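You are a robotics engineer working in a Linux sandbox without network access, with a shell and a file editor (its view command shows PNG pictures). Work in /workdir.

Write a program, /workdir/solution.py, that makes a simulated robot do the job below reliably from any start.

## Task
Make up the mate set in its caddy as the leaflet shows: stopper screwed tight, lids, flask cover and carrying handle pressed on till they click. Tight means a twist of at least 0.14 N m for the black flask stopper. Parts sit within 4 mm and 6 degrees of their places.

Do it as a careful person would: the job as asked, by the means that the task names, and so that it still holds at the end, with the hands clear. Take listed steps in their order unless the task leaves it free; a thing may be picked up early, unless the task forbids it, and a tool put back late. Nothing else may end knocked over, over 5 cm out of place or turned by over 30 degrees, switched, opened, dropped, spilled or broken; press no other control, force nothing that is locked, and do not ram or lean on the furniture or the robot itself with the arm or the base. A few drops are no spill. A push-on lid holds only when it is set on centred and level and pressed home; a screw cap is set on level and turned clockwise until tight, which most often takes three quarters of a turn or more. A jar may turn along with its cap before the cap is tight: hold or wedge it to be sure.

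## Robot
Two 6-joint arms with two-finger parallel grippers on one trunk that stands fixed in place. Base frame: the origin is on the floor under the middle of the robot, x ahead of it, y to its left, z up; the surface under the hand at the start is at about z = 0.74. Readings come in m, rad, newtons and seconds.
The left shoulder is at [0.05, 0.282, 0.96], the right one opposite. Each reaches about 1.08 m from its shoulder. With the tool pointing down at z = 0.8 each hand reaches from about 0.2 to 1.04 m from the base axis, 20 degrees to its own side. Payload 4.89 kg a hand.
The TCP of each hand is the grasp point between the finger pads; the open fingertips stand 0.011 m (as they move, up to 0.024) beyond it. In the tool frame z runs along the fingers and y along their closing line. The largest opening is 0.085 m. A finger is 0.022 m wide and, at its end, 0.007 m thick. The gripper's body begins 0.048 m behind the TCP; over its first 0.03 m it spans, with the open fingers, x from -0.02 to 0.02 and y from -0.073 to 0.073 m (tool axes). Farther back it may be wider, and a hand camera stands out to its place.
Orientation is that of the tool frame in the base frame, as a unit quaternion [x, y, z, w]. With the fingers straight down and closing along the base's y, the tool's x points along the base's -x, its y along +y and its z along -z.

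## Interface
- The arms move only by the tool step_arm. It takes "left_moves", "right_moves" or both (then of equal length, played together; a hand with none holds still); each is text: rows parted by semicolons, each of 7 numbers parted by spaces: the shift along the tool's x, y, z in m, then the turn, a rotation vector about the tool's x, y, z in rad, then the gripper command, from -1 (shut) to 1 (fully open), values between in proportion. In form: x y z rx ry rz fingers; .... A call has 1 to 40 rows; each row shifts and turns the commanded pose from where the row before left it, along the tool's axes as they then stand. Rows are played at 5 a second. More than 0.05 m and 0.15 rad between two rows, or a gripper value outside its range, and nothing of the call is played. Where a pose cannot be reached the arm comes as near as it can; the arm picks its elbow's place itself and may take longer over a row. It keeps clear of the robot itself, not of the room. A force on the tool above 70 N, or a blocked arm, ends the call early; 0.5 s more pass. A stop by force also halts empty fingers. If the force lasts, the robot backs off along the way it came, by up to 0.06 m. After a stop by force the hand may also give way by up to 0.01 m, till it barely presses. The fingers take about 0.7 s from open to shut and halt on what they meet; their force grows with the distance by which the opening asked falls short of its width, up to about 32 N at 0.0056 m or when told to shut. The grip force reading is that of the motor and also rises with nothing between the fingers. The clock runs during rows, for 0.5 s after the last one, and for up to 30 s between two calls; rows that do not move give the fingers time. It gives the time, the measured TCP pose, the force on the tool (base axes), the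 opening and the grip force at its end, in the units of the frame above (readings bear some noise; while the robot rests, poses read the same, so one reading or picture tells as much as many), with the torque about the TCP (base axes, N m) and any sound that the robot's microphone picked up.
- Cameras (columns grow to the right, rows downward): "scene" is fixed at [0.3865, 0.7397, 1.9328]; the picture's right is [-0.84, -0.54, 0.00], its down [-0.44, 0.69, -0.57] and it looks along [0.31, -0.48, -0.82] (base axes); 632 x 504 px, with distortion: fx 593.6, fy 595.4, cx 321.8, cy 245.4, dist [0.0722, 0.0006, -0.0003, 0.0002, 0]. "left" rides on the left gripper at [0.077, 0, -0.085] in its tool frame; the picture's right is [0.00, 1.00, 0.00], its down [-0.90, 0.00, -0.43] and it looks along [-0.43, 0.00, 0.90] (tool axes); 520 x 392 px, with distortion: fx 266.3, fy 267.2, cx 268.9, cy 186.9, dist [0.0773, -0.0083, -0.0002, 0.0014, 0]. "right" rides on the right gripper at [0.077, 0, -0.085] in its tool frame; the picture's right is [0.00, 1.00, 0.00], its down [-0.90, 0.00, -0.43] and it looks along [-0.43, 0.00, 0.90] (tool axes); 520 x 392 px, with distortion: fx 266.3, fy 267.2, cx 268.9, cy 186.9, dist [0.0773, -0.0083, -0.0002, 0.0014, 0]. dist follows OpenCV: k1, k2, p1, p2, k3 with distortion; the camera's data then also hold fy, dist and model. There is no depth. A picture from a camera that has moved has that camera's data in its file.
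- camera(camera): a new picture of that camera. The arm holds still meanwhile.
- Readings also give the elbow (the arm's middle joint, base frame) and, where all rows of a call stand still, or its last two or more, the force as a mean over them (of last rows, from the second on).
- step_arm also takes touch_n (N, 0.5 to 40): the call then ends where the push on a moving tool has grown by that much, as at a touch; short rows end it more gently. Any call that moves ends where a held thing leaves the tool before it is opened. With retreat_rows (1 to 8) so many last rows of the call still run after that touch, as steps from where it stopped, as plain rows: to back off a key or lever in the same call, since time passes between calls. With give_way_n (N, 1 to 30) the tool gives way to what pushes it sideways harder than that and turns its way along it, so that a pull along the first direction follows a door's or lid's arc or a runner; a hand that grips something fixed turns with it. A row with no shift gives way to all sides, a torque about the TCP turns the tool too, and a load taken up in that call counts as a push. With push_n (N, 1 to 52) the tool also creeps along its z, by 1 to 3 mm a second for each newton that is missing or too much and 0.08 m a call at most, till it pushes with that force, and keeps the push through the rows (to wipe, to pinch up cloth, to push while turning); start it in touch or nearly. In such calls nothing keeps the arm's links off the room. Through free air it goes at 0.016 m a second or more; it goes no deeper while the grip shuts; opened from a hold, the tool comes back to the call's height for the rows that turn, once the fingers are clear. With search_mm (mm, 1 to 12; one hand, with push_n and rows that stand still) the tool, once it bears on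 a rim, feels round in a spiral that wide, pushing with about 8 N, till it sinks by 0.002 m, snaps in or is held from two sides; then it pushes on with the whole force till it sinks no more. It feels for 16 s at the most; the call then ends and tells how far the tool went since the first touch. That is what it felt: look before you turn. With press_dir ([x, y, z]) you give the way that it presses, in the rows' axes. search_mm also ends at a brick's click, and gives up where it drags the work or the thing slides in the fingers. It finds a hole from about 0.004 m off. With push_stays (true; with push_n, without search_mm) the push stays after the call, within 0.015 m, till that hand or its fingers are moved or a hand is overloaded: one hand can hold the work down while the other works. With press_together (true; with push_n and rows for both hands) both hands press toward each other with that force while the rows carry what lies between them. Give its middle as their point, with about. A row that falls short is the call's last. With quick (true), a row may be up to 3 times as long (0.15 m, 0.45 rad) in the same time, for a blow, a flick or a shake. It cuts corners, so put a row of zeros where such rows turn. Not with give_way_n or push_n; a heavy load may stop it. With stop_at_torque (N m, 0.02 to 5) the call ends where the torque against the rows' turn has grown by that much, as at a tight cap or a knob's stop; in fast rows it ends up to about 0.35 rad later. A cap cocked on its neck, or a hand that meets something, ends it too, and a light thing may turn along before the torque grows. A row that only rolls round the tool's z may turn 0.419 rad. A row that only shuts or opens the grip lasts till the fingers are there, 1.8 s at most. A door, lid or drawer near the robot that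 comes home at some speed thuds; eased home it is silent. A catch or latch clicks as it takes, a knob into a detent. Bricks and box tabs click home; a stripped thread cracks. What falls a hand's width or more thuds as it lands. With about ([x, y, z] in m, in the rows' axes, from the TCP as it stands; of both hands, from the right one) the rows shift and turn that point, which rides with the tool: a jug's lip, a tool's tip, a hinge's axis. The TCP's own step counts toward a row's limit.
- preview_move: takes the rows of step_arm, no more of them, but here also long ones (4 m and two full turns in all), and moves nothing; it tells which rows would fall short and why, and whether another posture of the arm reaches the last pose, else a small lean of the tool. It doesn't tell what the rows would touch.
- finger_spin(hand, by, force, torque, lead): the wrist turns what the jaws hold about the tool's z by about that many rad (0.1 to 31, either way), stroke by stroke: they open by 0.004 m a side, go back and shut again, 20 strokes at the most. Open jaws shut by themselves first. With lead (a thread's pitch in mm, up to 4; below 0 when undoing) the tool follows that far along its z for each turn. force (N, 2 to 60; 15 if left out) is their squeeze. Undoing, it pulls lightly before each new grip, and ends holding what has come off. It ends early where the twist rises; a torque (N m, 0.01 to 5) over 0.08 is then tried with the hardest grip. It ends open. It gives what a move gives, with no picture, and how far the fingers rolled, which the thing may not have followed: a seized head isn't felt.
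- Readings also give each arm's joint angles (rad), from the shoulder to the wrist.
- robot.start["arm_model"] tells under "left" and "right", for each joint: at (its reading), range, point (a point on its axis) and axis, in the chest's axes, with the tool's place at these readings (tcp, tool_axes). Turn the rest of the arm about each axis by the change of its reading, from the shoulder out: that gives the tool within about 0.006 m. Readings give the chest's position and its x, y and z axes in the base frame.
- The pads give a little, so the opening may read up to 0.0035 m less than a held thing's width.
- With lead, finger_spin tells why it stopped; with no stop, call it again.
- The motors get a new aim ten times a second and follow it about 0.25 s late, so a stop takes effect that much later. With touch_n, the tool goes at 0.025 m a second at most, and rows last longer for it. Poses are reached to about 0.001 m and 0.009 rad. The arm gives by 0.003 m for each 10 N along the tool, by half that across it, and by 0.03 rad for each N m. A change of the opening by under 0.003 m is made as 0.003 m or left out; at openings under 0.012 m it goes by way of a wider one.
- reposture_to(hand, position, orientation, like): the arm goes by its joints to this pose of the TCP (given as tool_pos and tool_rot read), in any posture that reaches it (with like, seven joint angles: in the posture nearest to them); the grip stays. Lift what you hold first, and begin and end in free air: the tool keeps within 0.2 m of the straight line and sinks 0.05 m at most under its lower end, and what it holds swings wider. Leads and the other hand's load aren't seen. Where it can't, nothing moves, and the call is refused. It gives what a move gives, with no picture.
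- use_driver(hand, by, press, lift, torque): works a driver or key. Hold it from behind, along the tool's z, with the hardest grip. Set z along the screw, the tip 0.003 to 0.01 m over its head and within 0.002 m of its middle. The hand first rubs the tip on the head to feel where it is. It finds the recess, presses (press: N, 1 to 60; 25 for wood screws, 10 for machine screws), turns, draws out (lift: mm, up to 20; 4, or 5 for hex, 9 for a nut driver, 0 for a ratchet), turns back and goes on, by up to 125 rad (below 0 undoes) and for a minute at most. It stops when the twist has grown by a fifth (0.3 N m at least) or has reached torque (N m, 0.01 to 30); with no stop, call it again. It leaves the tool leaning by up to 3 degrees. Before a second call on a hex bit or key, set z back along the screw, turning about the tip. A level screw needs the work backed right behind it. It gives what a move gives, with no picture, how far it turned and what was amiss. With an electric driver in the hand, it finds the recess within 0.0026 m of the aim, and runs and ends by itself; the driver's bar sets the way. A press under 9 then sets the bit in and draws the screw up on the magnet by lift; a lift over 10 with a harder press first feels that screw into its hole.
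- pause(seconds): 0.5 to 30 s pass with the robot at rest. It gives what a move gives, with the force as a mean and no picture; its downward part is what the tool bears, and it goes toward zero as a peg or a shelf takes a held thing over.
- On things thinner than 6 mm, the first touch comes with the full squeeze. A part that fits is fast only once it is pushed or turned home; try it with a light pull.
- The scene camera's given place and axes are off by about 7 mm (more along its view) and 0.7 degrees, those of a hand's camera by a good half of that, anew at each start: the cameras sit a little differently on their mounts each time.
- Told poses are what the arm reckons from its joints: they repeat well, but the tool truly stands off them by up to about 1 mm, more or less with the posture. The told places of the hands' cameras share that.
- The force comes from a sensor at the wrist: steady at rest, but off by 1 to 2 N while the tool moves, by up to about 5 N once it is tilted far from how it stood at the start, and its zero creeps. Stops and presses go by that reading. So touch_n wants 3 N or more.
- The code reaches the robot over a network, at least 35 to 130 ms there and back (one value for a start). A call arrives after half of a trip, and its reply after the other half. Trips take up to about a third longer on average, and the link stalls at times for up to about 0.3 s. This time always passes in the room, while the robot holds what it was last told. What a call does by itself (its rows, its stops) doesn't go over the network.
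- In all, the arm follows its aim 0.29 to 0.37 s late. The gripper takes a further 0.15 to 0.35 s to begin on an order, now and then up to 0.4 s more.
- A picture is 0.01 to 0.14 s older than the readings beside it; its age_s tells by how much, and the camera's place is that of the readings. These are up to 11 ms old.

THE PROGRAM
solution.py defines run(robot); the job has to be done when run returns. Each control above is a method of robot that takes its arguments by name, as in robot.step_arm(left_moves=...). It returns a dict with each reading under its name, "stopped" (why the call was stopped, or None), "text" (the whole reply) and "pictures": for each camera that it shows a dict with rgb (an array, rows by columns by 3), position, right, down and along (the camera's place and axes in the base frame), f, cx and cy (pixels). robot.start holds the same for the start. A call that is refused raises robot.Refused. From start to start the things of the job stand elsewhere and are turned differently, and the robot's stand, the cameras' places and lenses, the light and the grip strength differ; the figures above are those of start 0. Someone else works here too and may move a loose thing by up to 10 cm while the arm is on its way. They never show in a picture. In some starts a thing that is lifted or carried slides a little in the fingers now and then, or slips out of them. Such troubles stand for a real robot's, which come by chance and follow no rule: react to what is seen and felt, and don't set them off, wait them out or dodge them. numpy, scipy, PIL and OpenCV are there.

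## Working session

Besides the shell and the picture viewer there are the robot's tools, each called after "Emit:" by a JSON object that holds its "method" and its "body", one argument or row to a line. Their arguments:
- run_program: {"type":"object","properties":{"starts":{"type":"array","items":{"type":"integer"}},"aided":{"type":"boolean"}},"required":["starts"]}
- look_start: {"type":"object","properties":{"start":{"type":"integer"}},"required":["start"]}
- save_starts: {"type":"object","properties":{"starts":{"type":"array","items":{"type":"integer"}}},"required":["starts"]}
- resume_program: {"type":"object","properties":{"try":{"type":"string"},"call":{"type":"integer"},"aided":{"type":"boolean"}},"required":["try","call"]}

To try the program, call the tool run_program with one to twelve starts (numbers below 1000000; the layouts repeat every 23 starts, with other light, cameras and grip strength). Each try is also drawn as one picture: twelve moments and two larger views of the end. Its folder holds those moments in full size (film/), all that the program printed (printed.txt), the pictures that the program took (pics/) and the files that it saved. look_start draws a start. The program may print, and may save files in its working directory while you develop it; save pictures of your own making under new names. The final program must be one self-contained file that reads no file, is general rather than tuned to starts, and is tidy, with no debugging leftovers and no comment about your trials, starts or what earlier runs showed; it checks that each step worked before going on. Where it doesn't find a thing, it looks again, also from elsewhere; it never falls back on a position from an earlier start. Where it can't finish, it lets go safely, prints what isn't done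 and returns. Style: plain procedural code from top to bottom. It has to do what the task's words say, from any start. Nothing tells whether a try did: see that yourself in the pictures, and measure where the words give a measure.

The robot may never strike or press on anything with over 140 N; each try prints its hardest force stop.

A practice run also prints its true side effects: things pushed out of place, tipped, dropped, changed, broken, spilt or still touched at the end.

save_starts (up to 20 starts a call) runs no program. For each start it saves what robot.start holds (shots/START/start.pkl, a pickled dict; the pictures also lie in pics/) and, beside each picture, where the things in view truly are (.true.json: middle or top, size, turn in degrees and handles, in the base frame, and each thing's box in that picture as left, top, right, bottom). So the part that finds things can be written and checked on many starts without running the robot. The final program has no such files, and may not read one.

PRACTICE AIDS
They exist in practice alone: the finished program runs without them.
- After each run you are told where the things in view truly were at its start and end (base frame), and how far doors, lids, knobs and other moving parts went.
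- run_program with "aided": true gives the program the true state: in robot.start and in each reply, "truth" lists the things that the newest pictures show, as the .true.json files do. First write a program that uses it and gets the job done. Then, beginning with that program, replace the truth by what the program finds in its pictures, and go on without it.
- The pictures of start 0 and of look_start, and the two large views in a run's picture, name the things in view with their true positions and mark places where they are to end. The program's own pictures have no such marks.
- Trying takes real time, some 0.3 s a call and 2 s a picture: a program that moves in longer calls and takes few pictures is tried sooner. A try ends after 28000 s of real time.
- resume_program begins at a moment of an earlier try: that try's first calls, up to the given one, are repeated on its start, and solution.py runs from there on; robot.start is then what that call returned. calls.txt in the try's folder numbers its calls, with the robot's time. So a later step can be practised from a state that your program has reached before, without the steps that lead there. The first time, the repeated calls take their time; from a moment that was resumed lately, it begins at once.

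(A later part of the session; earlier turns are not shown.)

```bash
cd /workdir/dev; cat p7_track.py p8_plan.py
```

```text
# ---------------------------------------------------------------- keeping track of the room

SURVEYS = [   # for the left hand: x, y, yaw, lean and opening
    [(0.72, 0.33, 0, 0, 0.085), (0.84, 0.33, 0, 0.2, 0.085), (0.80, 0.42, 1.4, 0, 0.06), (0.78, 0.30, -1.57, 0, 0.03),
     (0.72, 0.05, -1.3, 0.1, 0.085), (0.78, 0.20, 2.4, 0, 0.085)],
    [(0.62, 0.45, 0.5, 0, 0.085), (0.80, 0.55, 0.5, 0.2, 0.085), (0.88, 0.40, -0.5, 0.3, 0.06), (0.88, 0.15, 0.6, 0.2, 0.03),
     (0.80, 0.05, -0.3, 0.2, 0.085), (0.64, 0.10, 0, 0, 0.085), (0.70, 0.30, -2.2, 0, 0.085)]]
RACKS = {'divider 1': ('left board', 10, -75), 'divider 2': ('left board', 55, -75), 'divider 3': ('left board', 100, -75),
         'straw': ('left board', 110, 20), 'brush': ('left board', 110, 80), 'handle': ('right board', 0, -100)}
FIXTURES = ('left board', 'right board', 'leaflet')
LOOSE = ('caddy', 'handle', *DIVIDERS, 'straw', 'brush', 'flask', 'mate', 'green tin', 'red tin', 'green lid', 'red lid',
         'stopper', *POURERS, 'cover')
RESTING = np.array([0.006, 0.006, 0.0005, 0.02, 0.02, 0.05])
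STANDING = np.array([0.006, 0.006, 0.0003, 0.002, 0.002, 0.05])
GRIPPED = np.array([0.004, 0.0002, 0.002, 0.003, 0.06, 0.003])

packed = {}     # name: what it is packed on, and its place there


def look(robot, hand):
    """Takes a picture with a hand's camera, whose place also tells the tool's pose more finely than the readings."""
    arm = arms[hand]
    view = arm['view'] = make_view(hand, robot.camera(camera=hand)['pictures'][hand])
    arm['offset'] = 0.7 * arm['offset'] + 0.3 * (view['tool'][:3, 3] - arm['told'][:3, 3])
    arm['at'] = view['tool']
    return view


def park(robot, hand):
    """Takes a hand out of the other's way; with a load it stays over the table."""
    goal = facing([0.72 if arms[hand]['held'] else 0.5, 0.5 * arms[hand]['side'], 1.1], 0)
    while arms[hand]['held'] and goal[2, 3] < 1.25 and clearance(hand, goal[None], arms[hand]['width'], load_of(hand))[0] < 0.02:
        goal[2, 3] += 0.03
    if np.linalg.norm(arms[hand]['at'][:3, 3] - goal[:3, 3]) > 0.02:
        travel(robot, hand, goal)


def survey(robot, number):
    """Pictures of the whole table from each hand that is free."""
    views = []
    for hand in HANDS:
        if not arms[hand]['held']:
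            park(robot, other(hand))
            for x, y, yaw, lean, width in SURVEYS[number % 2]:
                goal = facing([x, 0.06 + y * arms[hand]['side'], 1.09], yaw * arms[hand]['side'], lean)
                if clearance(hand, goal[None], WIDEST)[0] > 0.01:
                    arms[hand]['grip'] = 2 * width / WIDEST - 1
                    travel(robot, hand, goal)
                    views.append(look(robot, hand))
    return views


def calibrate(views):
    """Corrects the camera mounts and the poses of all things together."""
    poses = {name: levelled(name, T) if name in LOOSE else T for name, T in world.items() if name in LOOSE + FIXTURES[:2]}
    priors = {name: (T, STILL, play_of(name, T)) for name, T in poses.items()}
    world.update(fit(views, priors, (5, 3, 2, 2), HANDS))


def play_of(name, T):
    """How far a thing that rests at that pose may be off."""
    return STANDING if angle(T[:3, 2], Z) < 0.001 or name in packed else RESTING


def levelled(name, T):
    """The pose, made exact if the thing is packed or seems to stand upright on level ground."""
    m = MODELS[name]
    if name in packed:
        seat = world[packed[name][0]] @ packed[name][1]
        return pose(np.r_[T[:2, 3], seat[2, 3]], seat[:3, :3]) if m['kind'] == 'round' else seat
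    under = ground(apply(T, m['hull'][m['hull'][:, 2] < 0.006]))
    if angle(T[:3, 2], Z) > 0.14 or np.ptp(under) > 0 or abs(T[2, 3] - under[0]) > 0.003:
        return T
    T = pose(apply(T, m['centre'])) @ swing(T[:3, 2], Z) @ pose(-T[:3, :3] @ m['centre'], T[:3, :3])
    return pose(Z * (under[0] - T[2, 3])) @ T


def usual_poses(name):
    """Where a thing would be in its rack, and in its seat."""
    places = [(RACKS[name][0], (*RACKS[name][1:], 0))] if name in RACKS else []
    places += [STEPS[name][:2]] if name in STEPS and fastened else []
    return [world[host] @ pose(np.array(at) * MM) for host, at in places if host in world]


def missing():
    return [name for name in FIXTURES + LOOSE if name not in world and name not in [arm['held'] for arm in arms.values()]]


def find_missing(views, names):
    for name in missing():
        if name in names and search(name, views, usual_poses(name)) and name in LOOSE:
            world[name] = levelled(name, world[name])
        if name == 'right board' and name in world:
            world['beyond'] = world[name]


def learn_room(robot):
    """The first survey: finds the cameras' mounts and everything on the table."""
    world['table'] = world['unseen'] = pose(Z * 0.74)
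    for hand in HANDS:
        glide(robot, hand, raised(hand, arms[hand]['at'], 1.09))
    views = []
    for number in range(2):
        views += survey(robot, number)
        for hand in HANDS if number == 0 else ():
            find_mount(hand, [view for view in views if view['hand'] == hand][1:4])
        unseen = world.pop('unseen')
        for names in (FIXTURES + ('caddy',), LOOSE):
            find_missing(views, names)
            calibrate(views)
        dev_report(views)  # DEV
        if not missing():
            return
        world['unseen'] = unseen
    del world['unseen']


def move_in_mind(name, T):
    """Notes a new pose of a thing, and with the caddy that of everything in it."""
    change = T @ inverse(world[name])
    for moved in [name] + (list(packed) if name == 'caddy' else []):
        world[moved] = change @ world[moved]


def refit(name, views, T, axes, play):
    """The pose near T that the views show, and the verdict on it. A far pose must be clearly better than a near one."""
    found = []
    for spans in ((3, 2, 2), (12, 8, 5, 3, 2)):
        U = fit(views, {name: (T, axes, play)}, spans)[name]
        found.append((U, judge(views, name, U)))
    near, far = (verdict['weakest'] + verdict['edges'] for _, verdict in found)
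    dev_verdict('far' if far > near + 0.15 else 'near', name, T, *found[int(far > near + 0.15)], axes)  # DEV
    return found[int(far > near + 0.15)]


def confirm(name, views):
    """Corrects a thing's pose from the views; tells whether it is still there."""
    T = levelled(name, world[name])
    T, verdict = refit(name, views, T, STILL, play_of(name, T))
    if convincing(verdict):
        move_in_mind(name, T)
    return convincing(verdict)


def expect(name, views):
    if not confirm(name, views):
        raise Trouble('the %s is not where it should be' % name)


def confirm_load(hand, view):
    """Corrects the pose of the held thing in the fingers, in which it may have slid."""
    arm = arms[hand]
    T, verdict = refit(arm['held'], [view], view['tool'] @ arm['hold'], view['tool'], GRIPPED)
    dev_held(hand, T)  # DEV
    if not convincing(verdict):
        raise Trouble('the %s does not sit in the fingers as it was taken' % arm['held'])
    arm['hold'], view['loads'][arm['held']] = inverse(view['tool']) @ T, T


def look_again(robot, number):
    """A new survey after a mishap: what is no longer where it was is looked for."""
    views = survey(robot, number)
    for name in [name for name in LOOSE if name in world]:
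        near = best_views(views, apply(world[name], MODELS[name]['centre']), 3)
        if name in packed:
            verdict = judge(near, name, world[name])
            dev_verdict('packed', name, world[name], world[name], verdict)  # DEV
            if verdict['count'] > 40 and verdict['edges'] < 0.25 and verdict['colour'] < 0.4:
                del packed[name], world[name]
        elif near and not confirm(name, near):
            before = {gone: world.pop(gone) for gone in [name] + (list(packed) if name == 'caddy' else [])}
            if name == 'caddy':
                now = world[name] if search(name, views) else before[name]
                world.update(before)
                move_in_mind(name, now)
    find_missing(views, FIXTURES + LOOSE)
    dev_report(views)  # DEV


def inspect(robot, name):
    """Looks closely at a thing from three sides, to tell how it stands or lies."""
    m, T = MODELS[name], world[name]
    middle = apply(T, m['centre'])
    hand = min(HANDS, key=lambda hand: np.linalg.norm(arms[hand]['base'] - middle))
    park(robot, other(hand))
    set_fingers(robot, hand, WIDEST)
    tools = np.array([facing(middle, yaw, lean) @ pose(-Z * (0.09 + m['reach'])) for yaw in circle(12) for lean in (0, 0.35, 0.7)])
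    tools = tools[clearance(hand, tools, WIDEST) > 0.025]
    others = {known: U for known, U in world.items() if known != name}
    shares = np.array([in_sight(taken_from(arms[hand]['view'], U), apply(T, m['hull'][::4]), others).mean() for U in tools])
    eyes, views = (tools @ CAMERA)[:, :3, 3], []
    merits = shares ** 3 * (eyes[:, 2] - middle[2])
    for _ in range(min(3, len(tools))):
        k = merits.argmax()
        travel(robot, hand, tools[k])
        views.append(look(robot, hand))
        merits = merits * np.minimum(np.linalg.norm(eyes - eyes[k], axis=1), 0.2)
    poses = [T] + rough_poses(name, views, apply(T, patch_of(m).mean(0)))[:6] if views else []
    if not adopt_best(name, findings(name, views, poses, (9, 6, 3, 2, 2))):
        del world[name]
        raise Trouble('the %s is not where it should be' % name)
    world[name] = levelled(name, world[name])
    dev_verdict('inspect', name, T, world[name], judge(views, name, world[name]))  # DEV
    dev_rest(name)  # DEV


# ---------------------------------------------------------------- choosing grips

STANDOFF = 0.07     # the hand comes to a grip, and leaves it, from this far back along its fingers
LIFT = 0.06         # and lifts a thing off, and lowers it, from this high up
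ENDWISE = pose([0, 0, 0.038]) @ turn(X * np.pi / 2)
ROUND_BAR = [pose(Z * 0.204) @ turn(X * a) @ pose(-Z * 0.204) for a in (-1.57, -1.2, -0.8, 0.8, 1.2, 1.57)]
GRIPS = {   # width; height on the axis that the pads hold, its distance from their tips and from their middle (mm); cost; axes
    'flask': [(55.2, 112, 16, 0, 0), (55.2, 85, 12, 0, 0.2), (55.2, 100, 6, 0, 0.5)],
    'mate': [(56.4, 68, 16, 0, 0), (56.4, 70, 6, 4, 0.3), (55.2, 45, 8, 0, 0.6)],
    'stopper': [(40, 22, 6, 0, 0), (40, 21, 4, 5, 0.2), (40, 22, 10, 0, 0.3), (28, 7, 5, 4, 0.6)],
    'cover': [(55.2, 24, 15, 0, 0), (55.2, 26, 6, 4, 0.3)],
    'straw': [(6.6, 132, 14, 0, 0), (6.6, 100, 1.5, 0, 0.5)],
    'brush': [(11.6, 105, 14, 0, 0), (11.6, 95, 4, 0, 0.5)],
    'handle': [(19.8, 204, 13, 0, 0), (19.8, 204, 7, 0, 0.3), *[(19.8, 204, 6, 0, 1, site) for site in ROUND_BAR]],
    'caddy': [(9, 36, 12, 0, 0, flat(0, 0.0355 * s, 0, yaw)) for s in BOTH for yaw in (0, np.pi)],
    **dict.fromkeys(('green tin', 'red tin'), [(55.2, 56, 13, 0, 0), (55.2, 56, 6, 4, 0.3), (55.2, 40, 8, 0, 0.6),
                                               (76, 10, 6, 0, 2.5, ENDWISE)]),
    **dict.fromkeys(('green lid', 'red lid'), [(56.8, 22, 14, 0, 0), (56.8, 24, 6, 4, 0.3)]),
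    **dict.fromkeys(DIVIDERS, [(68.6, 56, 12, 0, 0), (68.6, 57, 4, 5, 0.3), (68.6, 54, 0, 6, 0.6),
                               (6, 54, 14, 0, 0.7, turn(Z * np.pi / 2))]),
    **dict.fromkeys(POURERS, [(17.6, 19, 6.5, 0, 0), (17.6, 18, 4, 6, 0.2), (48.8, 9.5, 4, 0, 0.8)])}


def grips_for(name, steepest):
    """Tool poses in a thing's axes, each with the width there and a cost, the cheapest first."""
    grips = []
    for (width, height, depth, aside, cost, *site), degrees in itertools.product(GRIPS[name], range(-150, 151, 10)):
        pitch = np.radians(degrees)
        pads = pose([-np.sign(pitch) * aside * MM, 0, depth * MM - fingertip(width * MM)])
        G = (site[0] if site else STILL) @ facing(Z * height * MM, 0, pitch) @ pads
        if angle(G[:3, 2], -Z) < np.radians(steepest + 1) and (cost < 1 or abs(degrees) <= 10):
            grips.append((G, width * MM, cost + abs(pitch) + 0.1 * (pitch > 0)))
    return sorted(grips, key=lambda grip: grip[2])


def twins(name, T):
    """The poses in which a thing looks the same as at T."""
    count = {'round': 24, 'caddy': 1}.get(MODELS[name]['kind'], 2)
    return np.array([T @ turn(Z * a) for a in circle(count)])


def ease_of(q):
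    """How far the joints are from their limits."""
    return np.minimum(np.minimum(q - LOWEST, HIGHEST - q).min(-1), 0.5) - 0.05 * np.abs(q[..., 5])


def best_stance(hand, name, T, G, width):
    """How the hand best stands at grip G of a thing at T: its merit, the room it has, its pose and its opening."""
    tools = twins(name, T) @ G
    tools = tools[reaches(hand, tools) & reaches(hand, tools @ pose(-Z * STANDOFF)) & reaches(hand, pose(Z * LIFT) @ tools)]
    others = {known: U for known, U in world.items() if known != name and not (name == 'caddy' and known in packed)}
    best = (-1, -1, None, None)
    if len(tools):
        shut = np.minimum(clearance(hand, tools, width, None, others), clearance(hand, pose(Z * LIFT / 2) @ tools, width, None, others))
        tools, shut = tools[shut > 0], shut[shut > 0]
    if not len(tools):
        return best
    ease = ease_of(joints(hand, tools))
    for spare in (0.024, 0.014, 0.007):
        opening = min(width + spare, WIDEST)
        way = np.concatenate([tools @ pose(-Z * STANDOFF * k) for k in (0, 0.25, 0.55, 1)])
        room = clearance(hand, way, opening, None, {**others, name: T}).reshape(4, -1).min(0)
        merit = np.minimum(room, 0.01) + 0.5 * np.minimum(shut, 0.01) + 0.004 * ease
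        k = merit.argmax()
        if merit[k] > best[0]:
            best = (merit[k], min(room[k], shut[k]), tools[k], opening)
        if best[1] > 0.008:
            break
    return best


def plan_move(name, start, goals, steepest):
    """The best way to take a thing at start and leave it at the first of the goals that can be served; or None."""
    grips = grips_for(name, steepest)
    taking = functools.lru_cache(None)(lambda k, hand: best_stance(hand, name, start, *grips[k][:2]))
    for goal in goals:
        best = None
        for (k, (G, width, cost)), hand in itertools.product(enumerate(grips), HANDS):
            if best and best['merit'] > 0.012 - 0.006 * cost:
                break
            take = taking(k, hand)
            leave = best_stance(hand, name, goal, G, width) if take[1] > 0.001 else take
            merit = min(take[0], leave[0]) + 0.1 * max(take[0], leave[0]) - 0.006 * cost
            if min(take[1], leave[1]) > 0.001 and (not best or merit > best['merit']):
                best = dict(merit=merit, hand=hand, name=name, width=width, take=inverse(start) @ take[2], opening=take[3],
                            grip=G, goal=goal)
                best.update(leave=leave[2] @ inverse(G), parting=leave[3], room=(take[1], leave[1]))  # DEV
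        if best:
            return best


def caddy_places():
    """Poses for the caddy at which the hands reach their parts' places; with room round it and off the edge at first."""
    m, places = MODELS['caddy'], []
    others = {name: T for name, T in world.items() if name not in ['table', 'caddy', *packed]}
    for x, y, k in np.ndindex(9, 31, 10):
        T = flat(0.69 + 0.01 * x, 0.01 * y - 0.12, world['table'][2, 3], (k // 5 - 0.5) * np.pi + (k % 5 - 2) * 0.15)
        points = apply(T, m['edges'][::5, :3])
        far = max(np.linalg.norm(apply(T, [-X * end, X * end])[:, :2] - arms[hand]['base'][:2], axis=1).max()
                  for hand, end in zip(HANDS, (0.102, 0.07)))
        if points[:, 0].min() > 0.635 and far < 0.9:
            cost = 3 * max(far - 0.86, 0) - min(T[0, 3], 0.74) + 0.01 * abs(k % 5 - 2) + 0.004 * abs(difference(world['caddy'], T)[5])
            places.append((cost, T, points))
    gaps = gap_to_things(np.array([points for _, _, points in places]), np.zeros(len(places[0][2])), others)
    merits = [np.minimum(gap, 0.03) * 4 - cost for gap, (cost, _, _) in zip(gaps, places)]
    return [places[k][1] for k in np.argsort(merits)[::-1] if gaps[k] > 0.008]


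def free_spots(name, near):
    """Level places near the robot with room round them, the best first."""
    marks = np.vstack([apply(T, MODELS[known]['hull']) for known, T in world.items() if known not in (name, 'table')])
    marks = marks[marks[:, 2] > ground(marks) + 0.003]
    places = table_grid(0.015)
    sides = sorted(world.get(board, STILL)[1, 3] for board in FIXTURES[:2])
    places = places[(places[:, 0] > 0.67) & (places[:, 0] < 0.9) & (places[:, 1] > sides[0] - 0.06) & (places[:, 1] < sides[1] + 0.1)]
    places[:, 2] = ground(places)
    rim = np.array([compass(a) for a in circle(12)]) * (min(MODELS[name]['reach'], 0.035) + 0.008)
    places = places[(ground(places[:, None] + rim) == places[:, 2:]).all(1)]
    room = cKDTree(marks[:, :2]).query(places[:, :2])[0]
    out = np.min([np.linalg.norm(places[:, :2] - arm['base'][:2], axis=1) for arm in arms.values()], axis=0)
    merit = np.minimum(room, 0.085) - 0.04 * np.linalg.norm(places - near, axis=1) - np.maximum(out - 0.83, 0)
    spots = []
    while len(spots) < 4 and np.isfinite(merit.max()):
        spots.append(places[merit.argmax()])
        merit[np.linalg.norm(places - spots[-1], axis=1) < 0.06] = -np.inf
    return spots


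def resting_poses(name, near, upright=True, lying=True):
    """Poses in which a thing can be left at a free spot: upright, or else lying with its top towards the robot."""
    m, spots = MODELS[name], np.array(free_spots(name, near))
    ways = [STILL] if upright and (name in DIVIDERS or name not in RACKS) else []
    ways += [turn(Z * a) @ turn((X if name == 'handle' else Y) * np.pi / 2) for a in (3.1, 2.4, 3.9, 1.6, 4.7) if lying]
    return [T for R in ways for T in settle(m, R, m['centre'], spots)]


def plan_aside(name, **ways):
    return plan_move(name, world[name], resting_poses(name, world[name][:3, 3], **ways), 150)


def plan_clearing(name):
    """A move that takes the nearest loose neighbour away from a thing, or None."""
    hull = apply(world[name], MODELS[name]['hull'])
    gaps = {known: distance(MODELS[known], apply(inverse(T), hull)).min() for known, T in world.items()
            if known in LOOSE[1:] and known != name and known not in packed and known not in RACKS}
    for known in sorted(gaps, key=gaps.get):
        plan = gaps[known] < 0.06 and plan_aside(known)
        if plan:
            return plan


def plan_screwing():
    """Which hand holds the flask, its pose, and the poses through which the other hand can turn the stopper."""
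    flask, best = world['flask'], (0, None, None, None)
    tops = np.array([facing(flask[:3, 3] + Z * (0.147 + fingertip(0.04)), yaw) for yaw in circle(24)])
    others = {name: T for name, T in world.items() if name not in ('flask', 'stopper')}
    for helper in HANDS:
        worker = other(helper)
        turns = tops[np.argsort(-arms[worker]['side'] * joints(worker, tops)[:, 5])]
        free, balls = clearance(worker, turns, 0.056, None, others) > 0.008, arm_balls(worker, turns, 0.056, None)
        grips = [facing(Z * height, 0, lean) for height in (0.093, 0.1) for lean in (1.4, 1.3)]
        for tool in np.concatenate([twins('flask', flask) @ G for G in grips]) if free.any() else ():
            room = clearance(helper, tool @ np.array([pose(-Z * STANDOFF * k) for k in (0, 0.3, 0.6, 1.2)]), 0.075, None, world).min()
            if room > 0.003:
                apart = gap_to_arm(*balls, helper, tool, 0.055)
                clear = np.flatnonzero(free & (apart > 0.018))
                stroke = max(np.split(clear, np.flatnonzero(np.diff(clear) > 1) + 1), key=len)[1:16]
                merit = min(room, 0.008) + 0.0005 * len(stroke) + 0.004 * ease_of(joints(helper, tool)) + 0.3 * np.median(apart)
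                if len(stroke) > 4 and merit > best[0]:
                    best = (merit, helper, tool, turns[stroke])
    if not best[1]:
        raise Trouble('there is no way to hold the flask and turn its stopper')
    return best[1:]
```

```bash
cd /workdir/dev; cat devtail.py build.py lab.py pic.py st.py; cat p0* 2>/dev/null; ls
```

```text
# ================================================================ DEV
import pickle, sys, time, traceback, copy, os
np.set_printoptions(precision=1, suppress=True, linewidth=200)
DEV = dict(calls=0, file=None, t=0, pics=0, robot=None, truth=None)


def log(*a):
    text = ' '.join('%.1f' % v if isinstance(v, float) else str(v) for v in a)
    if DEV['file']:
        DEV['file'].write(text + '\n'); DEV['file'].flush()
    else:
        print(text)


def dev_state():
    return dict(world=dict(world), packed=dict(packed), arms={h: {k: v for k, v in a.items() if k != 'view'} for h, a in arms.items()},
                extra={k: copy.deepcopy(globals()[k]) for k in globals().get('DEV_EXTRA', ())}, calls=DEV['calls'])


def dev_checkpoint(label):
    log('==== %s call %d t %.0f' % (label, DEV['calls'], DEV['t']))
    if DEV['file']:
        pickle.dump(dev_state(), open('state_%d.pkl' % DEV['calls'], 'wb'))


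def dev_verdict(what, name, A, B, v, axes=STILL):
    c = MODELS[name]['centre']
    d = axes[:3, :3].T @ (apply(B, c) - apply(A, c)) * 1000
    r = np.degrees(axes[:3, :3].T @ Rotation.from_matrix(B[:3, :3] @ A[:3, :3].T).as_rotvec())
    log('  %s %s' % (what, name), d, r, 'n%d e%.0f w%.0f c%.0f' % (v['count'], v['edges'] * 100, v['weakest'] * 100, v['colour'] * 100))


def dev_plan(p):
    t, l = world[p['name']] @ p['take'], p['leave'] @ p['grip']
    log('plan', p['name'], p['hand'], 'pitch %.0f lean %.0f/%.0f roll %.0f/%.0f open %.0f/%.0f room %.1f/%.1f' % (
        np.degrees(angle(p['grip'][:3, 2], -Z)), np.degrees(angle(t[:3, 2], -Z)), np.degrees(angle(l[:3, 2], -Z)),
        np.degrees(joints(p['hand'], t)[5]), np.degrees(joints(p['hand'], l)[5]), p['opening'] * 1000, p['parting'] * 1000,
        p['room'][0] * 1000, p['room'][1] * 1000), 'to', p['leave'][:3, 3] * 1000)


def dev_report(views):
    for hand in HANDS:
        log('mount', hand, difference(CAMERA, arms[hand]['camera']) * 1000)
    for name in FIXTURES + LOOSE:
        if name not in world:
            log(name, 'MISSING'); continue
        T = world[name]; c = apply(T, MODELS[name]['centre']); v = judge(best_views(views, c, 4), name, T)
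        log(' ', name, c * 1000, 'y%.0f T%.0f' % (np.degrees(heading(T)), np.degrees(angle(T[:3, 2], Z))),
            'n%d e%.0f w%.0f c%.0f' % (v['count'], v['edges'] * 100, v['weakest'] * 100, v['colour'] * 100))


def dev_truth(name):
    T = world[name]; c = apply(T, MODELS[name]['centre']); C = world['caddy']
    things = DEV['truth']['things'] if isinstance(DEV['truth'], dict) else DEV['truth']
    if not things:
        return
    mine = [t for t in things if SHORTS.get(t['name']) == name.rstrip(' 123')]
    if not mine:
        return
    t = min(mine, key=lambda t: np.linalg.norm(t['centre'] - c))
    k = [t for t in things if t['name'] == 'mate caddy']
    if k:
        C = flat(*k[0]['centre'][:2], 0.74, np.radians(k[0]['yaw'])) @ pose([0, 0.0105, 0])
    log('  TRUTH', t['name'], apply(inverse(C), t['centre']) * 1000, 'T', t['tilt'], 'ftz', t.get('foot_top_z'), 'est-true', (c - t['centre']) * 1000)


DEV_EXTRA = ('fastened',)
SHORTS = {'mate caddy':'caddy','caddy divider':'divider','slim blue flask':'flask','small wooden mate':'mate','steel mate straw':'straw','straw brush':'brush','green yerba tin':'green tin','red sugar tin':'red tin','white pourer':'pourer','black flask stopper':'stopper','steel flask cover':'cover','green tin lid':'green lid','red tin lid':'red lid'}


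def dev_true(name, T):
    c = apply(T, MODELS[name]['centre'])
    things = DEV['truth']['things'] if isinstance(DEV['truth'], dict) else DEV['truth']
    mine = [t for t in things or () if SHORTS.get(t['name']) == name.rstrip(' 123')]
    if mine:
        t = min(mine, key=lambda t: np.linalg.norm(t['centre'] - c))
        return 'est-true %s T%.0f/%d' % ((c - t['centre']) * 1000, np.degrees(angle(T[:3, 2], Z)), t['tilt'])
    return ''


def dev_held(hand, T):
    text = dev_true(arms[hand]['held'], T)
    if text: log('     held', text)


def dev_rest(name):
    log('     rest', name, apply(world[name], MODELS[name]['centre']) * 1000, dev_true(name, world[name]))


def dev_truth_host(name):
    text = dev_true(name, world[name])
    if text: log('     host', name, text)


def dev_twist():
    things = DEV['truth']['things'] if isinstance(DEV['truth'], dict) else DEV['truth']
    log('   truth', [(t['name'][-7:], t['yaw'], t.get('foot_top_z')) for t in things or () if ('flask' in t['name'] and 'cover' not in t['name'])])


class Spy:
    def __init__(self, robot):
        self.robot, self.start, self.Refused = robot, robot.start, robot.Refused
        self.tape = open('tape.pkl', 'wb')
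        self.save('start', {}, robot.start)

    def save(self, name, kw, reply):
        r = dict(reply)
        r['pictures'] = {c: dict(p, rgb=cv2.imencode('.png', p['rgb'])[1]) for c, p in (reply.get('pictures') or {}).items()} if name in ('camera', 'start') else {}
        pickle.dump((DEV['calls'], name, kw, r, dev_state() if name == 'camera' else None), self.tape); self.tape.flush()

    def __getattr__(self, name):
        def call(**kw):
            DEV['calls'] += 1
            try:
                reply = getattr(self.robot, name)(**kw)
            except self.robot.Refused as e:
                log('#%d REFUSED' % DEV['calls'], name, str(e)); raise
            self.save(name, kw, reply)
            DEV['t'] = reply.get('t', DEV['t'])
            if name == 'camera':
                log('#%d pic %s' % (DEV['calls'], kw['camera']))
                DEV['truth'] = reply.get('truth')
                return reply
            hand = kw.get('hand') or ('left' if 'left_moves' in kw else 'right')
            opts = {k: v for k, v in kw.items() if not k.endswith('_moves') and k not in ('press_dir', 'hand')}
            extra = [l for l in reply['text'].split('\n') if l and not l.startswith(('left_', 'right_', 't:', 'chest', 'truth')) and 'joints allow' not in l]
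            extra = [l.split('; the commanded')[0].replace('the force on the tool changed by as much as was asked', 'touch').replace('stopped in row', 'stop').replace(' (left hand)', '').replace(' (right hand)', '') for l in extra]
            if opts or extra or reply['stopped']:
                log('#%d t%.0f %s %s' % (DEV['calls'], DEV['t'], name[:4], hand[0]), opts, 'F', np.array(reply[hand + '_force']),
                    'M', np.array(reply[hand + '_moment']) * 100, 'w%.1f' % (reply[hand + '_gripper_width'] * 1000), ' | '.join(extra)[:400])
            return reply
        return call


real_run = run


def run(robot):
    DEV['file'] = open('log.txt', 'w')
    t0 = time.process_time()
    try:
        if RESUME:
            S = pickle.load(open(RESUME, 'rb'))
            world.update(S['world']); packed.update(S['packed']); arms.update(S['arms']); DEV['calls'] = S['calls']
            for k, v in S['extra'].items():
                globals()[k].clear(); (globals()[k].update if isinstance(v, (dict, set)) else globals()[k].extend)(v)
            for a in arms.values():
                a.setdefault('clicked', False)
            spy = Spy(robot)
            if 'left_tool_pos' in robot.start:
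                note_readings(robot.start, HANDS)
            for h in HANDS:
                look(spy, h)
            ENTRY(spy)
        else:
            real_run(Spy(robot))
    except Exception:
        log(traceback.format_exc()); print(traceback.format_exc()[-500:])
    log('END t %.0f cpu %.0f' % (DEV['t'], time.process_time() - t0))
    print('t %.0f cpu %.0f packed %d troubles %d' % (DEV['t'], time.process_time() - t0, len(packed), open('log.txt').read().count('TROUBLE')))
# build.py dev [resume_state [entry_file]] | final
import sys,glob,re
src=''.join(open(f).read() for f in sorted(glob.glob('/workdir/dev/p[0-9]*_*.py')))
if sys.argv[1]=='final':
    src=''.join(l for l in src.splitlines(True) if not l.rstrip().endswith('# DEV'))
else:
    src+=open('/workdir/dev/devtail.py').read()+'\nRESUME = %r\nENTRY = finish\n'%(sys.argv[2] if len(sys.argv)>2 else None)
    if len(sys.argv)>3: src+=open(sys.argv[3]).read()
compile(src,'solution.py','exec')
open('/workdir/solution.py','w').write(src); print(len(src.splitlines()),'lines')
# dev helpers: load the sources and saved surveys
import pickle,sys,time,glob,json
sys.path.insert(0,'/workdir/dev'); sys.path.insert(0,'/workdir')
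for f in sorted(glob.glob('/workdir/dev/p[0-9]_*.py')): exec(compile(open(f).read(),f,'exec'))
exec(open('/workdir/dev/devtail.py').read())
from mos import mosaic
import os
def truth(i):
    d={}
    for c in ['scene','left','right']:
        for t in json.load(open(f'/workdir/shots/{i%23}/pics/000_{c}.true.json'))['things']: d[(t['name'],tuple(t['centre']))]=t
    return list(d.values())
SHORT={'mate caddy':'caddy','caddy divider':'divider','slim blue flask':'flask','small wooden mate':'mate','steel mate straw':'straw','straw brush':'brush','green yerba tin':'green tin','red sugar tin':'red tin','white pourer':'pourer','black flask stopper':'stopper','steel flask cover':'cover','green tin lid':'green lid','red tin lid':'red lid'}
SURV=[23,24,25,27,29,30,33,34,35,43,44,45]
def load(n):
    D=pickle.load(open(f'/workdir/runs/008_start{n}/views.pkl','rb')); world.clear()
    for hand,side in zip(HANDS,(1,-1)):
        arms[hand]=dict(side=side,base=np.array([0.06,0.42*side,0.96]),grip=1.0,offset=np.zeros(3),held=None,hold=None,camera=CAMERA,width=0.085,at=facing([0.5,0.5*side,1.1],0),white=np.full(3,160.),told=np.eye(4))
    world['table']=pose([0,0,0.74]); V=[]
    for p in D['views'][1:]:
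        arms[p['hand']]['width']=p['w']; V.append(make_view(p['hand'],p))
    return V
def overlay(v,things=None,scale=2,crop=None,pads=True):
    im=cv2.resize(np.clip(v['image'],0,255).astype(np.uint8),None,fx=scale,fy=scale,interpolation=cv2.INTER_CUBIC)
    al={**world,**v['loads'],**(things or {})}; S=[]
    for name,T in (things or al).items():
        if 'kind' in MODELS[name]: S.append(edge_marks(v,MODELS[name],T,al)[1])
    if pads: S.append(edge_marks(v,pads_model(v['width']),v['tool'],None)[1])
    S=np.vstack(S)
    for u in S: cv2.circle(im,tuple(np.round(((u+0.5)*scale-0.5)*16).astype(int)),11,(0,255,255),-1,cv2.LINE_AA,4)
    if crop=='auto' and len(S):
        a=np.maximum(S.min(0)-12,0)*scale; b=(S.max(0)+12)*scale; im=im[int(a[1]):int(b[1]),int(a[0]):int(b[0])]
    elif crop and crop!='auto': im=im[int(crop[1]*scale):int(crop[3]*scale),int(crop[0]*scale):int(crop[2]*scale)]
    return im
def show(ims,cols=2,path='a',label=True): mosaic(ims,cols,f'/workdir/v/{path}.png',label=label)
np.set_printoptions(precision=1,suppress=True,linewidth=170)

def dec(p): return dict(p,rgb=cv2.imdecode(p['rgb'],1))
def tape(run):
    f=open(glob.glob(f'/workdir/runs/{run}*/tape.pkl')[0],'rb'); out={}
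    while True:
        try: e=pickle.load(f)
        except Exception: return out
        out[e[0]]=e
def restore(S):
    world.clear(); world.update(S['world']); packed.clear(); packed.update(S['packed'] if isinstance(S['packed'],dict) else {}); arms.clear(); arms.update(copy.deepcopy(S['arms']))
def view_at(tp,k,after=False):
    """the view of call k, with the state just before it (or that at the next picture)"""
    _,_,kw,r,S=tp[k]; restore(S); h=kw['camera']; v=make_view(h,dec(r['pictures'][h])); arms[h]['view']=v; arms[h]['at']=v['tool']
    return v
# pic.py run call[:x0,y0,x1,y1][r] ... : overlay with the state at the NEXT picture (i.e. after fits); 'r' = raw
exec(open('/workdir/dev/lab.py').read())
tp=tape(sys.argv[1]); ims=[]; labs=[]; sc=float(os.environ.get('S',1.5))
for a in sys.argv[2:]:
    raw=a.endswith('r'); a=a.rstrip('r'); k,*c=a.split(':'); k=int(k); c=[int(x) for x in c[0].split(',')] if c else None
    v=view_at(tp,k); h=v['hand']
    if not raw:
        if arms[h]['held']: confirm_load(h,v)
        if 'caddy' in world and in_sight(v,apply(world['caddy'],MODELS['caddy']['edges'][:,:3]),{}).sum()>50: confirm('caddy',[v])
    if raw:
        im=cv2.resize(np.clip(v['image']*float(os.environ.get('G',1)),0,255).astype(np.uint8),None,fx=sc,fy=sc,interpolation=cv2.INTER_CUBIC)
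        if c: im=im[int(c[1]*sc):int(c[3]*sc),int(c[0]*sc):int(c[2]*sc)]
    else: im=overlay(v,scale=sc,crop=c)
    ims.append(im); labs.append(k)
show(ims,int(os.environ.get('C',2)),label=labs)
# st.py run call : writes /tmp/state.pkl = state at the last picture up to that call (grips from the tape)
exec(open('/workdir/dev/lab.py').read())
tp=tape(sys.argv[1]); n=int(sys.argv[2]); S=[e[4] for k,e in tp.items() if k<=n and e[4]][-1]; S['calls']=n
for k,e in tp.items():
    for h in HANDS:
        if k<=n and h+'_moves' in e[2]: S['arms'][h]['grip']=float(e[2][h+'_moves'].split()[-1])
pickle.dump(S,open('/workdir/dev/state.pkl','wb'))
all3.sh
base.py
build.py
calib0.py
devtail.py
e_go.py
e_screw.py
e_tw.py
fit1.pkl
fit1.py
fit1b.pkl
fit1b.py
fit2.py
fit3.pkl
fit3.py
lab.py
mos.py
p1_geom.py
p2_shape.py
p3_parts.py
p4_arm.py
p5_see.py
p6_find.py
p7_track.py
p8_plan.py
p9_job.py
pic.py
refine.py
shapefit.py
st.py
state.pkl
t_survey.py
x1.pkl
x1.py
x10.py
x11.py
x12.py
x13.py
x2.py
x3.py
x4.py
x5.py
x6.pkl
x6.py
x7.py
x8.py
x9.py
```

```bash
cd /workdir; sed -n 343,403p runs/016_start49/log.txt | grep -v -E "^  (near|far|packed) .*(board|leaflet)" | cut -c1-190 | head -24; echo ...; sed -n 404,409p runs/016_start49/log.txt | cut -c1-190; echo ...; sed -n 451,477p runs/016_start49/log.txt | cut -c1-190; echo ...;  sed -n 528,606p runs/016_start49/log.txt | cut -c1-190
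```

```text
==== pourer 2 call 287 t 614
#290 pic right
#292 pic right
#294 pic right
  inspect pourer 2 [ 1.  -0.4  0.1] [14.1 -0.2 37.2] n259 e83 w79 c74
     rest pourer 2 [1005.2 -359.5  759.7] est-true [ 0.2  0.5 -0.3] T20/20
plan pourer 2 right pitch 50 lean 37/50 roll -142/-143 open 42/42 room 2.3/2.3 to [ 880.  -365.   750.8]
#297 pic right
  near pourer 2 [ 0.2 -0.5 -0.1] [ 0.   0.1 -0.1] n75 e93 w93 c77
#299 t639 step r {'touch_n': 6} F [ 0.5 -0.5  0.2] M [ 4. 10. -1.] w41.2 
#300 pic right
  near pourer 2 [ 0.  -0.2 -0.2] [-0.   0.   0.1] n129 e93 w92 c58
width 18.4 17.6
grip off [-0.  -0.1 -0.2 -3.6  0.2 -2.1]
#303 pic right
  near pourer 2 [ 0.3  0.  -0.4] [0. 0. 0.] n34 e82 w78 c37
     held est-true [ 0.8 -0.1  0. ] T21/20
TROUBLE the pourer 2 does not sit in the fingers as it was taken
#309 pic left
#311 pic left
#313 pic left
#315 pic left
#317 pic left
#319 pic left
...
==== pourer 2 call 319 t 682
#322 pic right
  near pourer 2 [ 0.2 -0.  -0.2] [-0.  -0.3 -0. ] n34 e82 w72 c38
     held est-true [0.5 0.3 0.5] T1/1
TROUBLE the pourer 2 does not sit in the fingers as it was taken
#328 pic left
...
==== pourer 2 call 340 t 726
#342 pic right
  near pourer 2 [-0.8 -0.  -0. ] [0.  1.2 0. ] n31 e74 w62 c29
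     held est-true [ 0.6 -0.6 -0.4] T1/2
#344 t736 step r {'touch_n': 5} F [ 0.3 -0.3  0.4] M [-5.  3.  1.] w17.2 stop 11: touch
down 1.1
#347 pic right
  near pourer 2 [ 0.1  1.  -0. ] [ 0. -0.  0.] n75 e92 w91 c80
#351 pic right
#353 pic right
#355 pic right
  inspect pourer 2 [0.6 1.  0. ] [   0.     0.  -167.8] n245 e85 w83 c78
     rest pourer 2 [ 775.6 -363.   763.8] est-true [ 0.6 -0.  -0.2] T0/0
plan pourer 2 right pitch 0 lean 0/0 roll -3/-7 open 42/42 room 5.4/5.4 to [751.4 -14.8 817.6]
#358 pic right
  near pourer 2 [-0.1  0.1 -0. ] [0. 0. 0.] n75 e91 w87 c83
#360 t773 step r {'touch_n': 6} F [1.1 0.2 0.7] M [-2. 16.  1.] w41.6 
#361 pic right
  near pourer 2 [-0.  0. -0.] [0. 0. 0.] n139 e87 w84 c68
width 18.4 17.6
grip off [-0.  -0.   0.5  0.  -1.7 -4.9]
#364 pic right
  near pourer 2 [ 0.5 -0.  -0.8] [-0.   0.8  0. ] n51 e84 w82 c60
     held est-true [-0.1 -0.1  1.1] T1/0
#365 t778 step r {} F [ 1.2 -0.5 -0.6] M [ 7. 17.  0.] w0.0 stop 4: the held thing left the tool
TROUBLE the pourer 2 slipped out of the fingers
#371 pic left
...
==== pourer 2 call 396 t 838
#399 pic right
#401 pic right
#403 pic right
  inspect pourer 2 [ 0.5 -0.4  0. ] [ -0.   0. 143.] n245 e85 w85 c82
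     rest pourer 2 [ 773.9 -362.9  763.8] est-true [ 0.9  0.1 -0.2] T0/0
plan pourer 2 right pitch 0 lean 0/1 roll -4/-7 open 42/42 room 5.4/5.4 to [751.6 -14.3 817.2]
#406 pic right
  near pourer 2 [ 0.   0.1 -0. ] [0. 0. 0.] n75 e91 w87 c84
#408 t866 step r {'touch_n': 6} F [ 1.1  0.1 -0.1] M [-1. 16.  0.] w41.2 
#409 pic right
  near pourer 2 [ 0. -0. -0.] [0. 0. 0.] n138 e87 w84 c74
width 18.4 17.6
grip off [ 0.5  0.   0.1 -2.5 -1.9  1.7]
#412 pic right
  near pourer 2 [ 0.6 -0.  -1. ] [-0.   0.8  0. ] n51 e85 w83 c55
     held est-true [-0.3  0.7  0.9] T1/0
#414 pic right
  near pourer 2 [ 0.1 -0.  -0.1] [-0.   0.1  0. ] n51 e81 w77 c63
     held est-true [ 0.1 -0.2  0.5] T1/2
  near caddy [ 0.4  0.2 -0.3] [-0.1 -0.3 -0.2] n207 e76 w72 c76
  near red tin [ 0.3  0.2 -0. ] [ 0.   0.  -0.1] n147 e73 w71 c61
#417 pic right
  near pourer 2 [ 0. -0.  0.] [-0.   0.3  0. ] n51 e78 w72 c63
     held est-true [-0.   0.1  1.2] T1/1
     host red tin est-true [ 0.7 -0.6 -0.4] T2/0
#419 t880 step r {'touch_n': 5} F [ 0.8 -0.1  0. ] M [ 0. 13.  0.] w18.4 stop 5: touch
touch (0, 0) 7.6 [ 0.8  0.5  7.6  6.6 -0.9  3.6]
#421 t883 step r {'touch_n': 5} F [ 1.1  0.7 -0.7] M [-9. 14. -1.] w18.4 stop 4: touch
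touch (0, 1) 6.8 [ 0.4  0.6  6.8 -3.5 -0.5 -6.7]
#423 t885 step r {'touch_n': 5} F [0.6 0.9 0.2] M [-11.  11.  -2.] w18.4 stop 3: touch
touch (0, -1) 9.2 [-0.9 -1.4  9.2 -3.6 -0.5  3.5]
#425 t887 step r {'touch_n': 5} F [ 0.3 -0.5 -0.2] M [5. 5. 0.] w18.4 stop 5: touch
touch (1.3, 0) 6.6 [ 2.1  0.5  6.6  4.7 -0.5  1.6]
#427 t890 step r {'touch_n': 5} F [1.  0.3 0. ] M [-4. 15.  0.] w18.4 stop 5: touch
touch (-1.3, 0) 2.9 [-2.1 -0.1  2.9 -3.   1.4 -6.7]
#428 t892 step r {'push_n': 18} F [-0.6 -0.4 17.7] M [-4. 25. -1.] w18.4 
pressed 18 1.0
#431 pic right
  near caddy [-0.1  0.3  0. ] [-0.5 -0.4  0.1] n309 e72 w70 c73
  near pourer 2 [-0.6  0.   0. ] [-0.  0.  0.] n75 e92 w88 c84
  TRUTH white pourer [34.7 -0.9 90. ] T 0 ftz [0.817, 0.843] est-true [ 0.1  0.7 -0.1]
==== red lid call 431 t 895
#434 pic right
#436 pic right
#438 pic right
  inspect red lid [ 0.3 -0.2  0. ] [  28.5   -1.  -102.6] n235 e74 w72 c96
     rest red lid [ 653.6 -393.1  765.2] est-true [ 0.6 -0.1  0.2] T15/15
plan red lid right pitch 0 lean 15/2 roll -26/-22 open 81/81 room 8.6/3.7 to [752.7 -13.3 812.4]
#441 pic right
  near red lid [ 0.1 -0.2 -0.1] [ 0.4 -0.2  0.8] n77 e74 w65 c94
#443 t926 step r {'touch_n': 6} F [ 1.  -0.3  0.5] M [ 6. 15.  0.] w81.2 
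#444 pic right
  near red lid [ 0.2  0.3 -0.3] [ 0.  -0.2  0.2] n154 e76 w67 c95
width 57.6 56.8
grip off [ 0.3  0.6 -0.4 -1.   1.8  0.3]
#447 pic right
  near red lid [-0.3  0.1 -0.1] [-0.  -0.4 -0. ] n77 e81 w76 c89
     held est-true [ 1.2 -0.  -1. ] T16/16
#449 pic right
  near red lid [ 0. -0. -0.] [-0.  0. -0.] n77 e87 w86 c91
     held est-true [ 0.2  0.2 -0.9] T0/1
  near caddy [-0.1 -0.2 -0.4] [0.9 0.8 0.1] n201 e72 w70 c66
  near red tin [ 0.4 -0.4 -0.1] [ 0.   0.  -0.1] n93 e79 w78 c50
#452 pic right
  near red lid [ 0.  0. -0.] [-0.  0. -0.] n77 e87 w83 c92
     held est-true [ 0.9  0.5 -0.5] T1/1
     host red tin est-true [ 0.9  0.3 -0.6] T5/0
#454 t944 step r {'touch_n': 5} F [ 0.9 -0.1  1.2] M [ 2. 11. -1.] w57.6 stop 15: touch
touch (0, 0) 1.6 [ 0.2  0.   1.6 -2.5 -2.3 -0.8]
#455 t945 step r {'push_n': 12} F [ 0.7 -0.3 10.9] M [ 3. 13.  0.] w57.6 
pressed 12 1.1
#456 t947 step r {'push_n': 18} F [-1.  -0.2 18.6] M [12. 26.  0.] w57.6 heard: snap
pressed 18 0.0
#459 pic right
  near caddy [-0.5  0.8  0.1] [-1.5  2.3 -0. ] n274 e79 w58 c73
  near red lid [-0.8  1.7 -0. ] [-0.  -0.   0.3] n81 e57 w42 c87
TROUBLE the red lid does not sit in its place
#464 pic left
```

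```bash
cd /workdir; sed -n 1,107p runs/016_start54/log.txt | cut -c1-170 | grep -v " pic " | sed -n '22,200p'
```

```text
  cover [674.  344.4 769.8] y-0 T21 n330 e68 w64 c76
==== caddy call 28 t 69
plan caddy right pitch 0 lean 0/0 roll -8/-55 open 33/33 room 12.0/12.0 to [740. -40. 740.]
  near caddy [0.1 0.  0.5] [ 0.  0. -0.] n299 e88 w85 c91
#33 t97 step r {'touch_n': 6} F [0.6 0.1 0.5] M [-1.  8.  1.] w33.2 
  near caddy [0.1 0.  0.6] [-0.   0.1  0. ] n450 e86 w85 c90
width 8.8 9.0
grip off [-0.2 -0.1  0.3  4.2  2.3  0.4]
  near caddy [-0.5  0.1  0.8] [0. 0. 0.] n115 e84 w82 c82
     held est-true [0.6 0.7 0.7] T0/1
  near caddy [-0.  -0.  -0.2] [0.  0.1 0.1] n115 e79 w78 c75
     held est-true [0.2 1.1 0.9] T0/0
#41 t109 step r {'touch_n': 5} F [ 0.3  1.  -2.1] M [-12.  -3.   3.] w8.8 stop 12: touch
down 0.4
  near caddy [ 0.3 -0.   0.4] [-0.   0.   0.1] n294 e84 w82 c77
==== divider 1 call 44 t 112
plan divider 1 left pitch 0 lean 0/0 roll 4/-87 open 85/85 room 8.2/5.2 to [760.3  25.  748.4]
  near divider 1 [ 0.1 -0.1 -0.1] [ 0.  -0.  -0.2] n70 e84 w75 c91
#50 t128 step l {'touch_n': 6} F [0.2 0.2 0. ] M [-4.  4.  1.] w85.2 
  near divider 1 [ 0.1 -0.  -0.4] [-0.  -0.   0.1] n140 e87 w80 c95
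width 68.9 68.6
grip off [ 0.6 -0.1 -0.5 -0.2  6.5  3.7]
  near divider 1 [-0.3 -0.  -0. ] [ 0.  -0.8 -0. ] n77 e85 w81 c90
     held est-true [ 0.6 -1.  -0.2] T1/0
  near divider 1 [ 0.  -0.   0.1] [ 0.  -0.1 -0. ] n77 e73 w68 c89
     held est-true [ 0.8 -0.5 -0.3] T0/1
  near caddy [ 0.2 -1.6  0.1] [ 0.  -0.   0.1] n219 e80 w78 c79
  near divider 1 [-0.1  0.   0.1] [ 0.   0.1 -0. ] n77 e65 w58 c89
     held est-true [-0.2 -0.3 -0.3] T0/1
     host caddy est-true [ 0.7 -0.6  0.1] T0/0
#61 t145 step l {'touch_n': 5} F [-0.5  0.   0.8] M [-4. -8. -5.] w68.9 stop 17: touch
touch (0, 0) -0.3 [ 0.5 -0.2 -0.4  1.  -0.9  3.5]
#62 t147 step l {'push_n': 14} F [-3.1  1.4 13.4] M [ 5. 11. -5.] w68.9 
pressed 14 -0.4
  near caddy [-0.7 -0.7  0. ] [-0.   0.  -0.1] n277 e85 w82 c87
  near divider 1 [ 0.3 -0.3 -0. ] [ 0.  -0.   0.1] n67 e64 w52 c90
  TRUTH caddy divider [-68.4   1.   41. ] T 0 ftz [0.748, 0.814] est-true [-0.9 -1.6 -0. ]
==== divider 2 call 65 t 151
plan divider 2 left pitch 0 lean 0/0 roll 4/-82 open 85/85 room 8.2/6.0 to [739.8 -42.3 748. ]
  near divider 2 [-0.1 -0.3 -0.1] [-0.  -0.   0.2] n70 e86 w80 c91
#70 t161 step l {'touch_n': 6} F [ 0.5  1.  -0.1] M [-15.   8.   3.] w85.2 
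  near divider 2 [ 0.5  0.  -0.2] [-0.  -0.  -0.3] n140 e84 w74 c95
width 68.9 68.6
grip off [-0.2  0.5 -0.3  8.2 -2.7 -6. ]
  near divider 2 [-0.2  0.  -0.2] [-0.1 -0.9  0.1] n75 e83 w81 c86
     held est-true [ 0.2 -1.1 -0. ] T1/0
  near divider 2 [ 0.   0.  -0.1] [-0.1  0.   0.1] n75 e76 w70 c80
     held est-true [-0.  -1.7  0.5] T0/1
  near caddy [ 0.5  0.2 -0.1] [ 0.1 -0.   0.1] n290 e76 w73 c79
  far divider 2 [-0.2 -0.   1.2] [ 0.   3.5 -0. ] n77 e55 w47 c85
     held est-true [-0.3 -1.7  4.2] T4/1
     host caddy est-true [ 0.5 -1.  -0.1] T0/0
#81 t179 step l {'touch_n': 5} F [ 0.5  0.5 -0.5] M [-7.  6.  0.] w68.9 stop 14: touch
touch (0, 0) 11.7 [ 0.1 -0.1 11.7  0.5  1.5 -1.3]
#82 t180 step l {'push_n': 14} F [-0.4  1.5 14.5] M [ 2. 19.  2.] w68.9 
pressed 14 4.1
TROUBLE the divider 2 does not go in
```

```bash
cd /workdir; sed -n 110,137p runs/016_start55/log.txt | cut -c1-170 | grep -v " pic "; echo; sed -n 181,195p runs/016_start55/log.txt | cut -c1-170 | grep -v " pic ";  sed -n 238,250p runs/016_start55/log.txt | cut -c1-170 ; sed -n 302,317p runs/016_start55/log.txt | cut -c1-170
```

```text
==== divider 3 call 85 t 191
plan divider 3 left pitch 0 lean 0/0 roll 9/-87 open 85/85 room 8.2/5.2 to [760.1  17.3 748.5]
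  near divider 3 [ 0.3 -0.3  0. ] [ 0.  -0.  -0.4] n80 e83 w77 c92
#90 t201 step l {'touch_n': 6} F [ 0.2 -0.6  0.5] M [9. 4. 1.] w85.2 
  near divider 3 [0.1 0.  0.2] [ 0.  -0.   0.1] n160 e81 w74 c94
width 68.8 68.6
grip off [-0.1  0.1  0.2  2.1 -1.   2.8]
  near divider 3 [-0.   0.1 -0.6] [-0.  -0.9  0. ] n77 e82 w76 c87
     held est-true [-0.8  0.7  0.4] T1/0
  far divider 3 [-0.  -0.   0.9] [ 0.   3.5 -0. ] n77 e69 w61 c81
     held est-true [-1.   0.3  4.9] T4/1
  near caddy [ 0.2 -0.1  0.3] [-0.1  0.  -0.1] n387 e77 w74 c83
  near divider 3 [-0.1  0.   0.1] [ 0.   0.1 -0. ] n77 e57 w44 c85
     held est-true [-0.7  0.5  5.4] T0/3
     host caddy est-true [-1.6  1.1  0.3] T0/0
#101 t217 step l {'touch_n': 5} F [-0.6  0.   1.4] M [-1. -4.  0.] w68.8 stop 3: touch
touch (0, 0) 43.0 [-0.1 -0.4 43.   0.8 -1.8 -1.7]
#103 t222 step l {'touch_n': 5} F [ 0.  -0.2  1.9] M [ 2.  5. -6.] w68.8 stop 17: touch
touch (0, 1) 4.9 [ 0.7  1.4  4.9  0.8 -1.8 -4.5]
#104 t223 step l {'push_n': 14} F [-1.5  1.  13.8] M [ 6. 26. -6.] w68.8 
pressed 14 4.8
TROUBLE the divider 3 does not go in

==== divider 3 call 121 t 262
  near divider 3 [ 0.8 -0.   0.3] [-0.   1.8  0. ] n77 e63 w54 c80
     held est-true [-1.  -0.1  4.3] T2/1
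  near caddy [-0.6  1.   0.2] [-0.  0. -0.] n384 e76 w74 c87
  near divider 3 [-0.1 -0.   0.1] [-0.   0.1  0. ] n77 e60 w47 c87
     held est-true [-1.1  0.5  4.4] T0/3
     host caddy est-true [-1.9  1.1  0.2] T0/0
#129 t282 step l {'touch_n': 5} F [0.4 0.4 2.1] M [-2.  3.  0.] w68.8 stop 17: touch
touch (0, 0) 4.7 [ 0.6  0.1  4.7  4.2 -0.9 -0.3]
#130 t284 step l {'push_n': 14} F [-1.3  1.1 12.8] M [ 3. 29. -1.] w68.8 
pressed 14 4.5
TROUBLE the divider 3 does not go in
==== divider 3 call 147 t 316
#149 pic left
  near divider 3 [ 0.5 -0.1  0.6] [ 0.   1.7 -0. ] n77 e77 w73 c79
     held est-true [-0.6  0.1  3.6] T2/1
#151 t324 step l {'touch_n': 5} F [-0.5 -0.2  1.6] M [-2.  0. -2.] w68.8 stop 10: touch
down 4.7
#154 pic left
  far divider 3 [-3.1  1.9 -0. ] [-0.  -0.   0.1] n87 e19 w18 c31
plan divider 3 left pitch 10 lean 10/10 roll 0/-90 open 83/85 room 5.8/4.0 to [762.1  16.5 748. ]
#158 pic left
  near divider 3 [-1.2  2.  -0. ] [0. 0. 0.] n87 e12 w9 c27
TROUBLE the divider 3 is not where it should be
#162 pic left
==== divider 3 call 187 t 390
#191 pic left
#193 pic left
#195 pic left
  inspect divider 3 [ 0.5 -0.5  0.9] [ 3.2 -0.5  0.4] n259 e85 w82 c81
     rest divider 3 [776.5 280.7 754. ] est-true [-1.5  0.7  0. ] T92/90
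plan divider 3 left pitch 90 lean 2/0 roll 5/139 open 76/85 room 2.3/3.0 to [889.3 227.7 753.6]
#198 pic left
  near divider 3 [-0.4  0.2  0.1] [ 0.2 -0.8 -0.1] n85 e87 w83 c95
#200 t428 step l {'touch_n': 6} F [-0.8  0.4  0.4] M [ -7. -10.   0.] w76.0 
#201 pic left
  near divider 3 [-0.2 -0.1  0.1] [-0.1 -0.7 -0. ] n172 e79 w76 c97
#202 t431 step l {} F [ 0.  -0.2  1.7] M [ 4. -9. -3.] w0.0 stop 1: the held thing left the tool
width 0.0 68.6
TROUBLE the fingers did not get hold of the divider 3
#208 pic left
```

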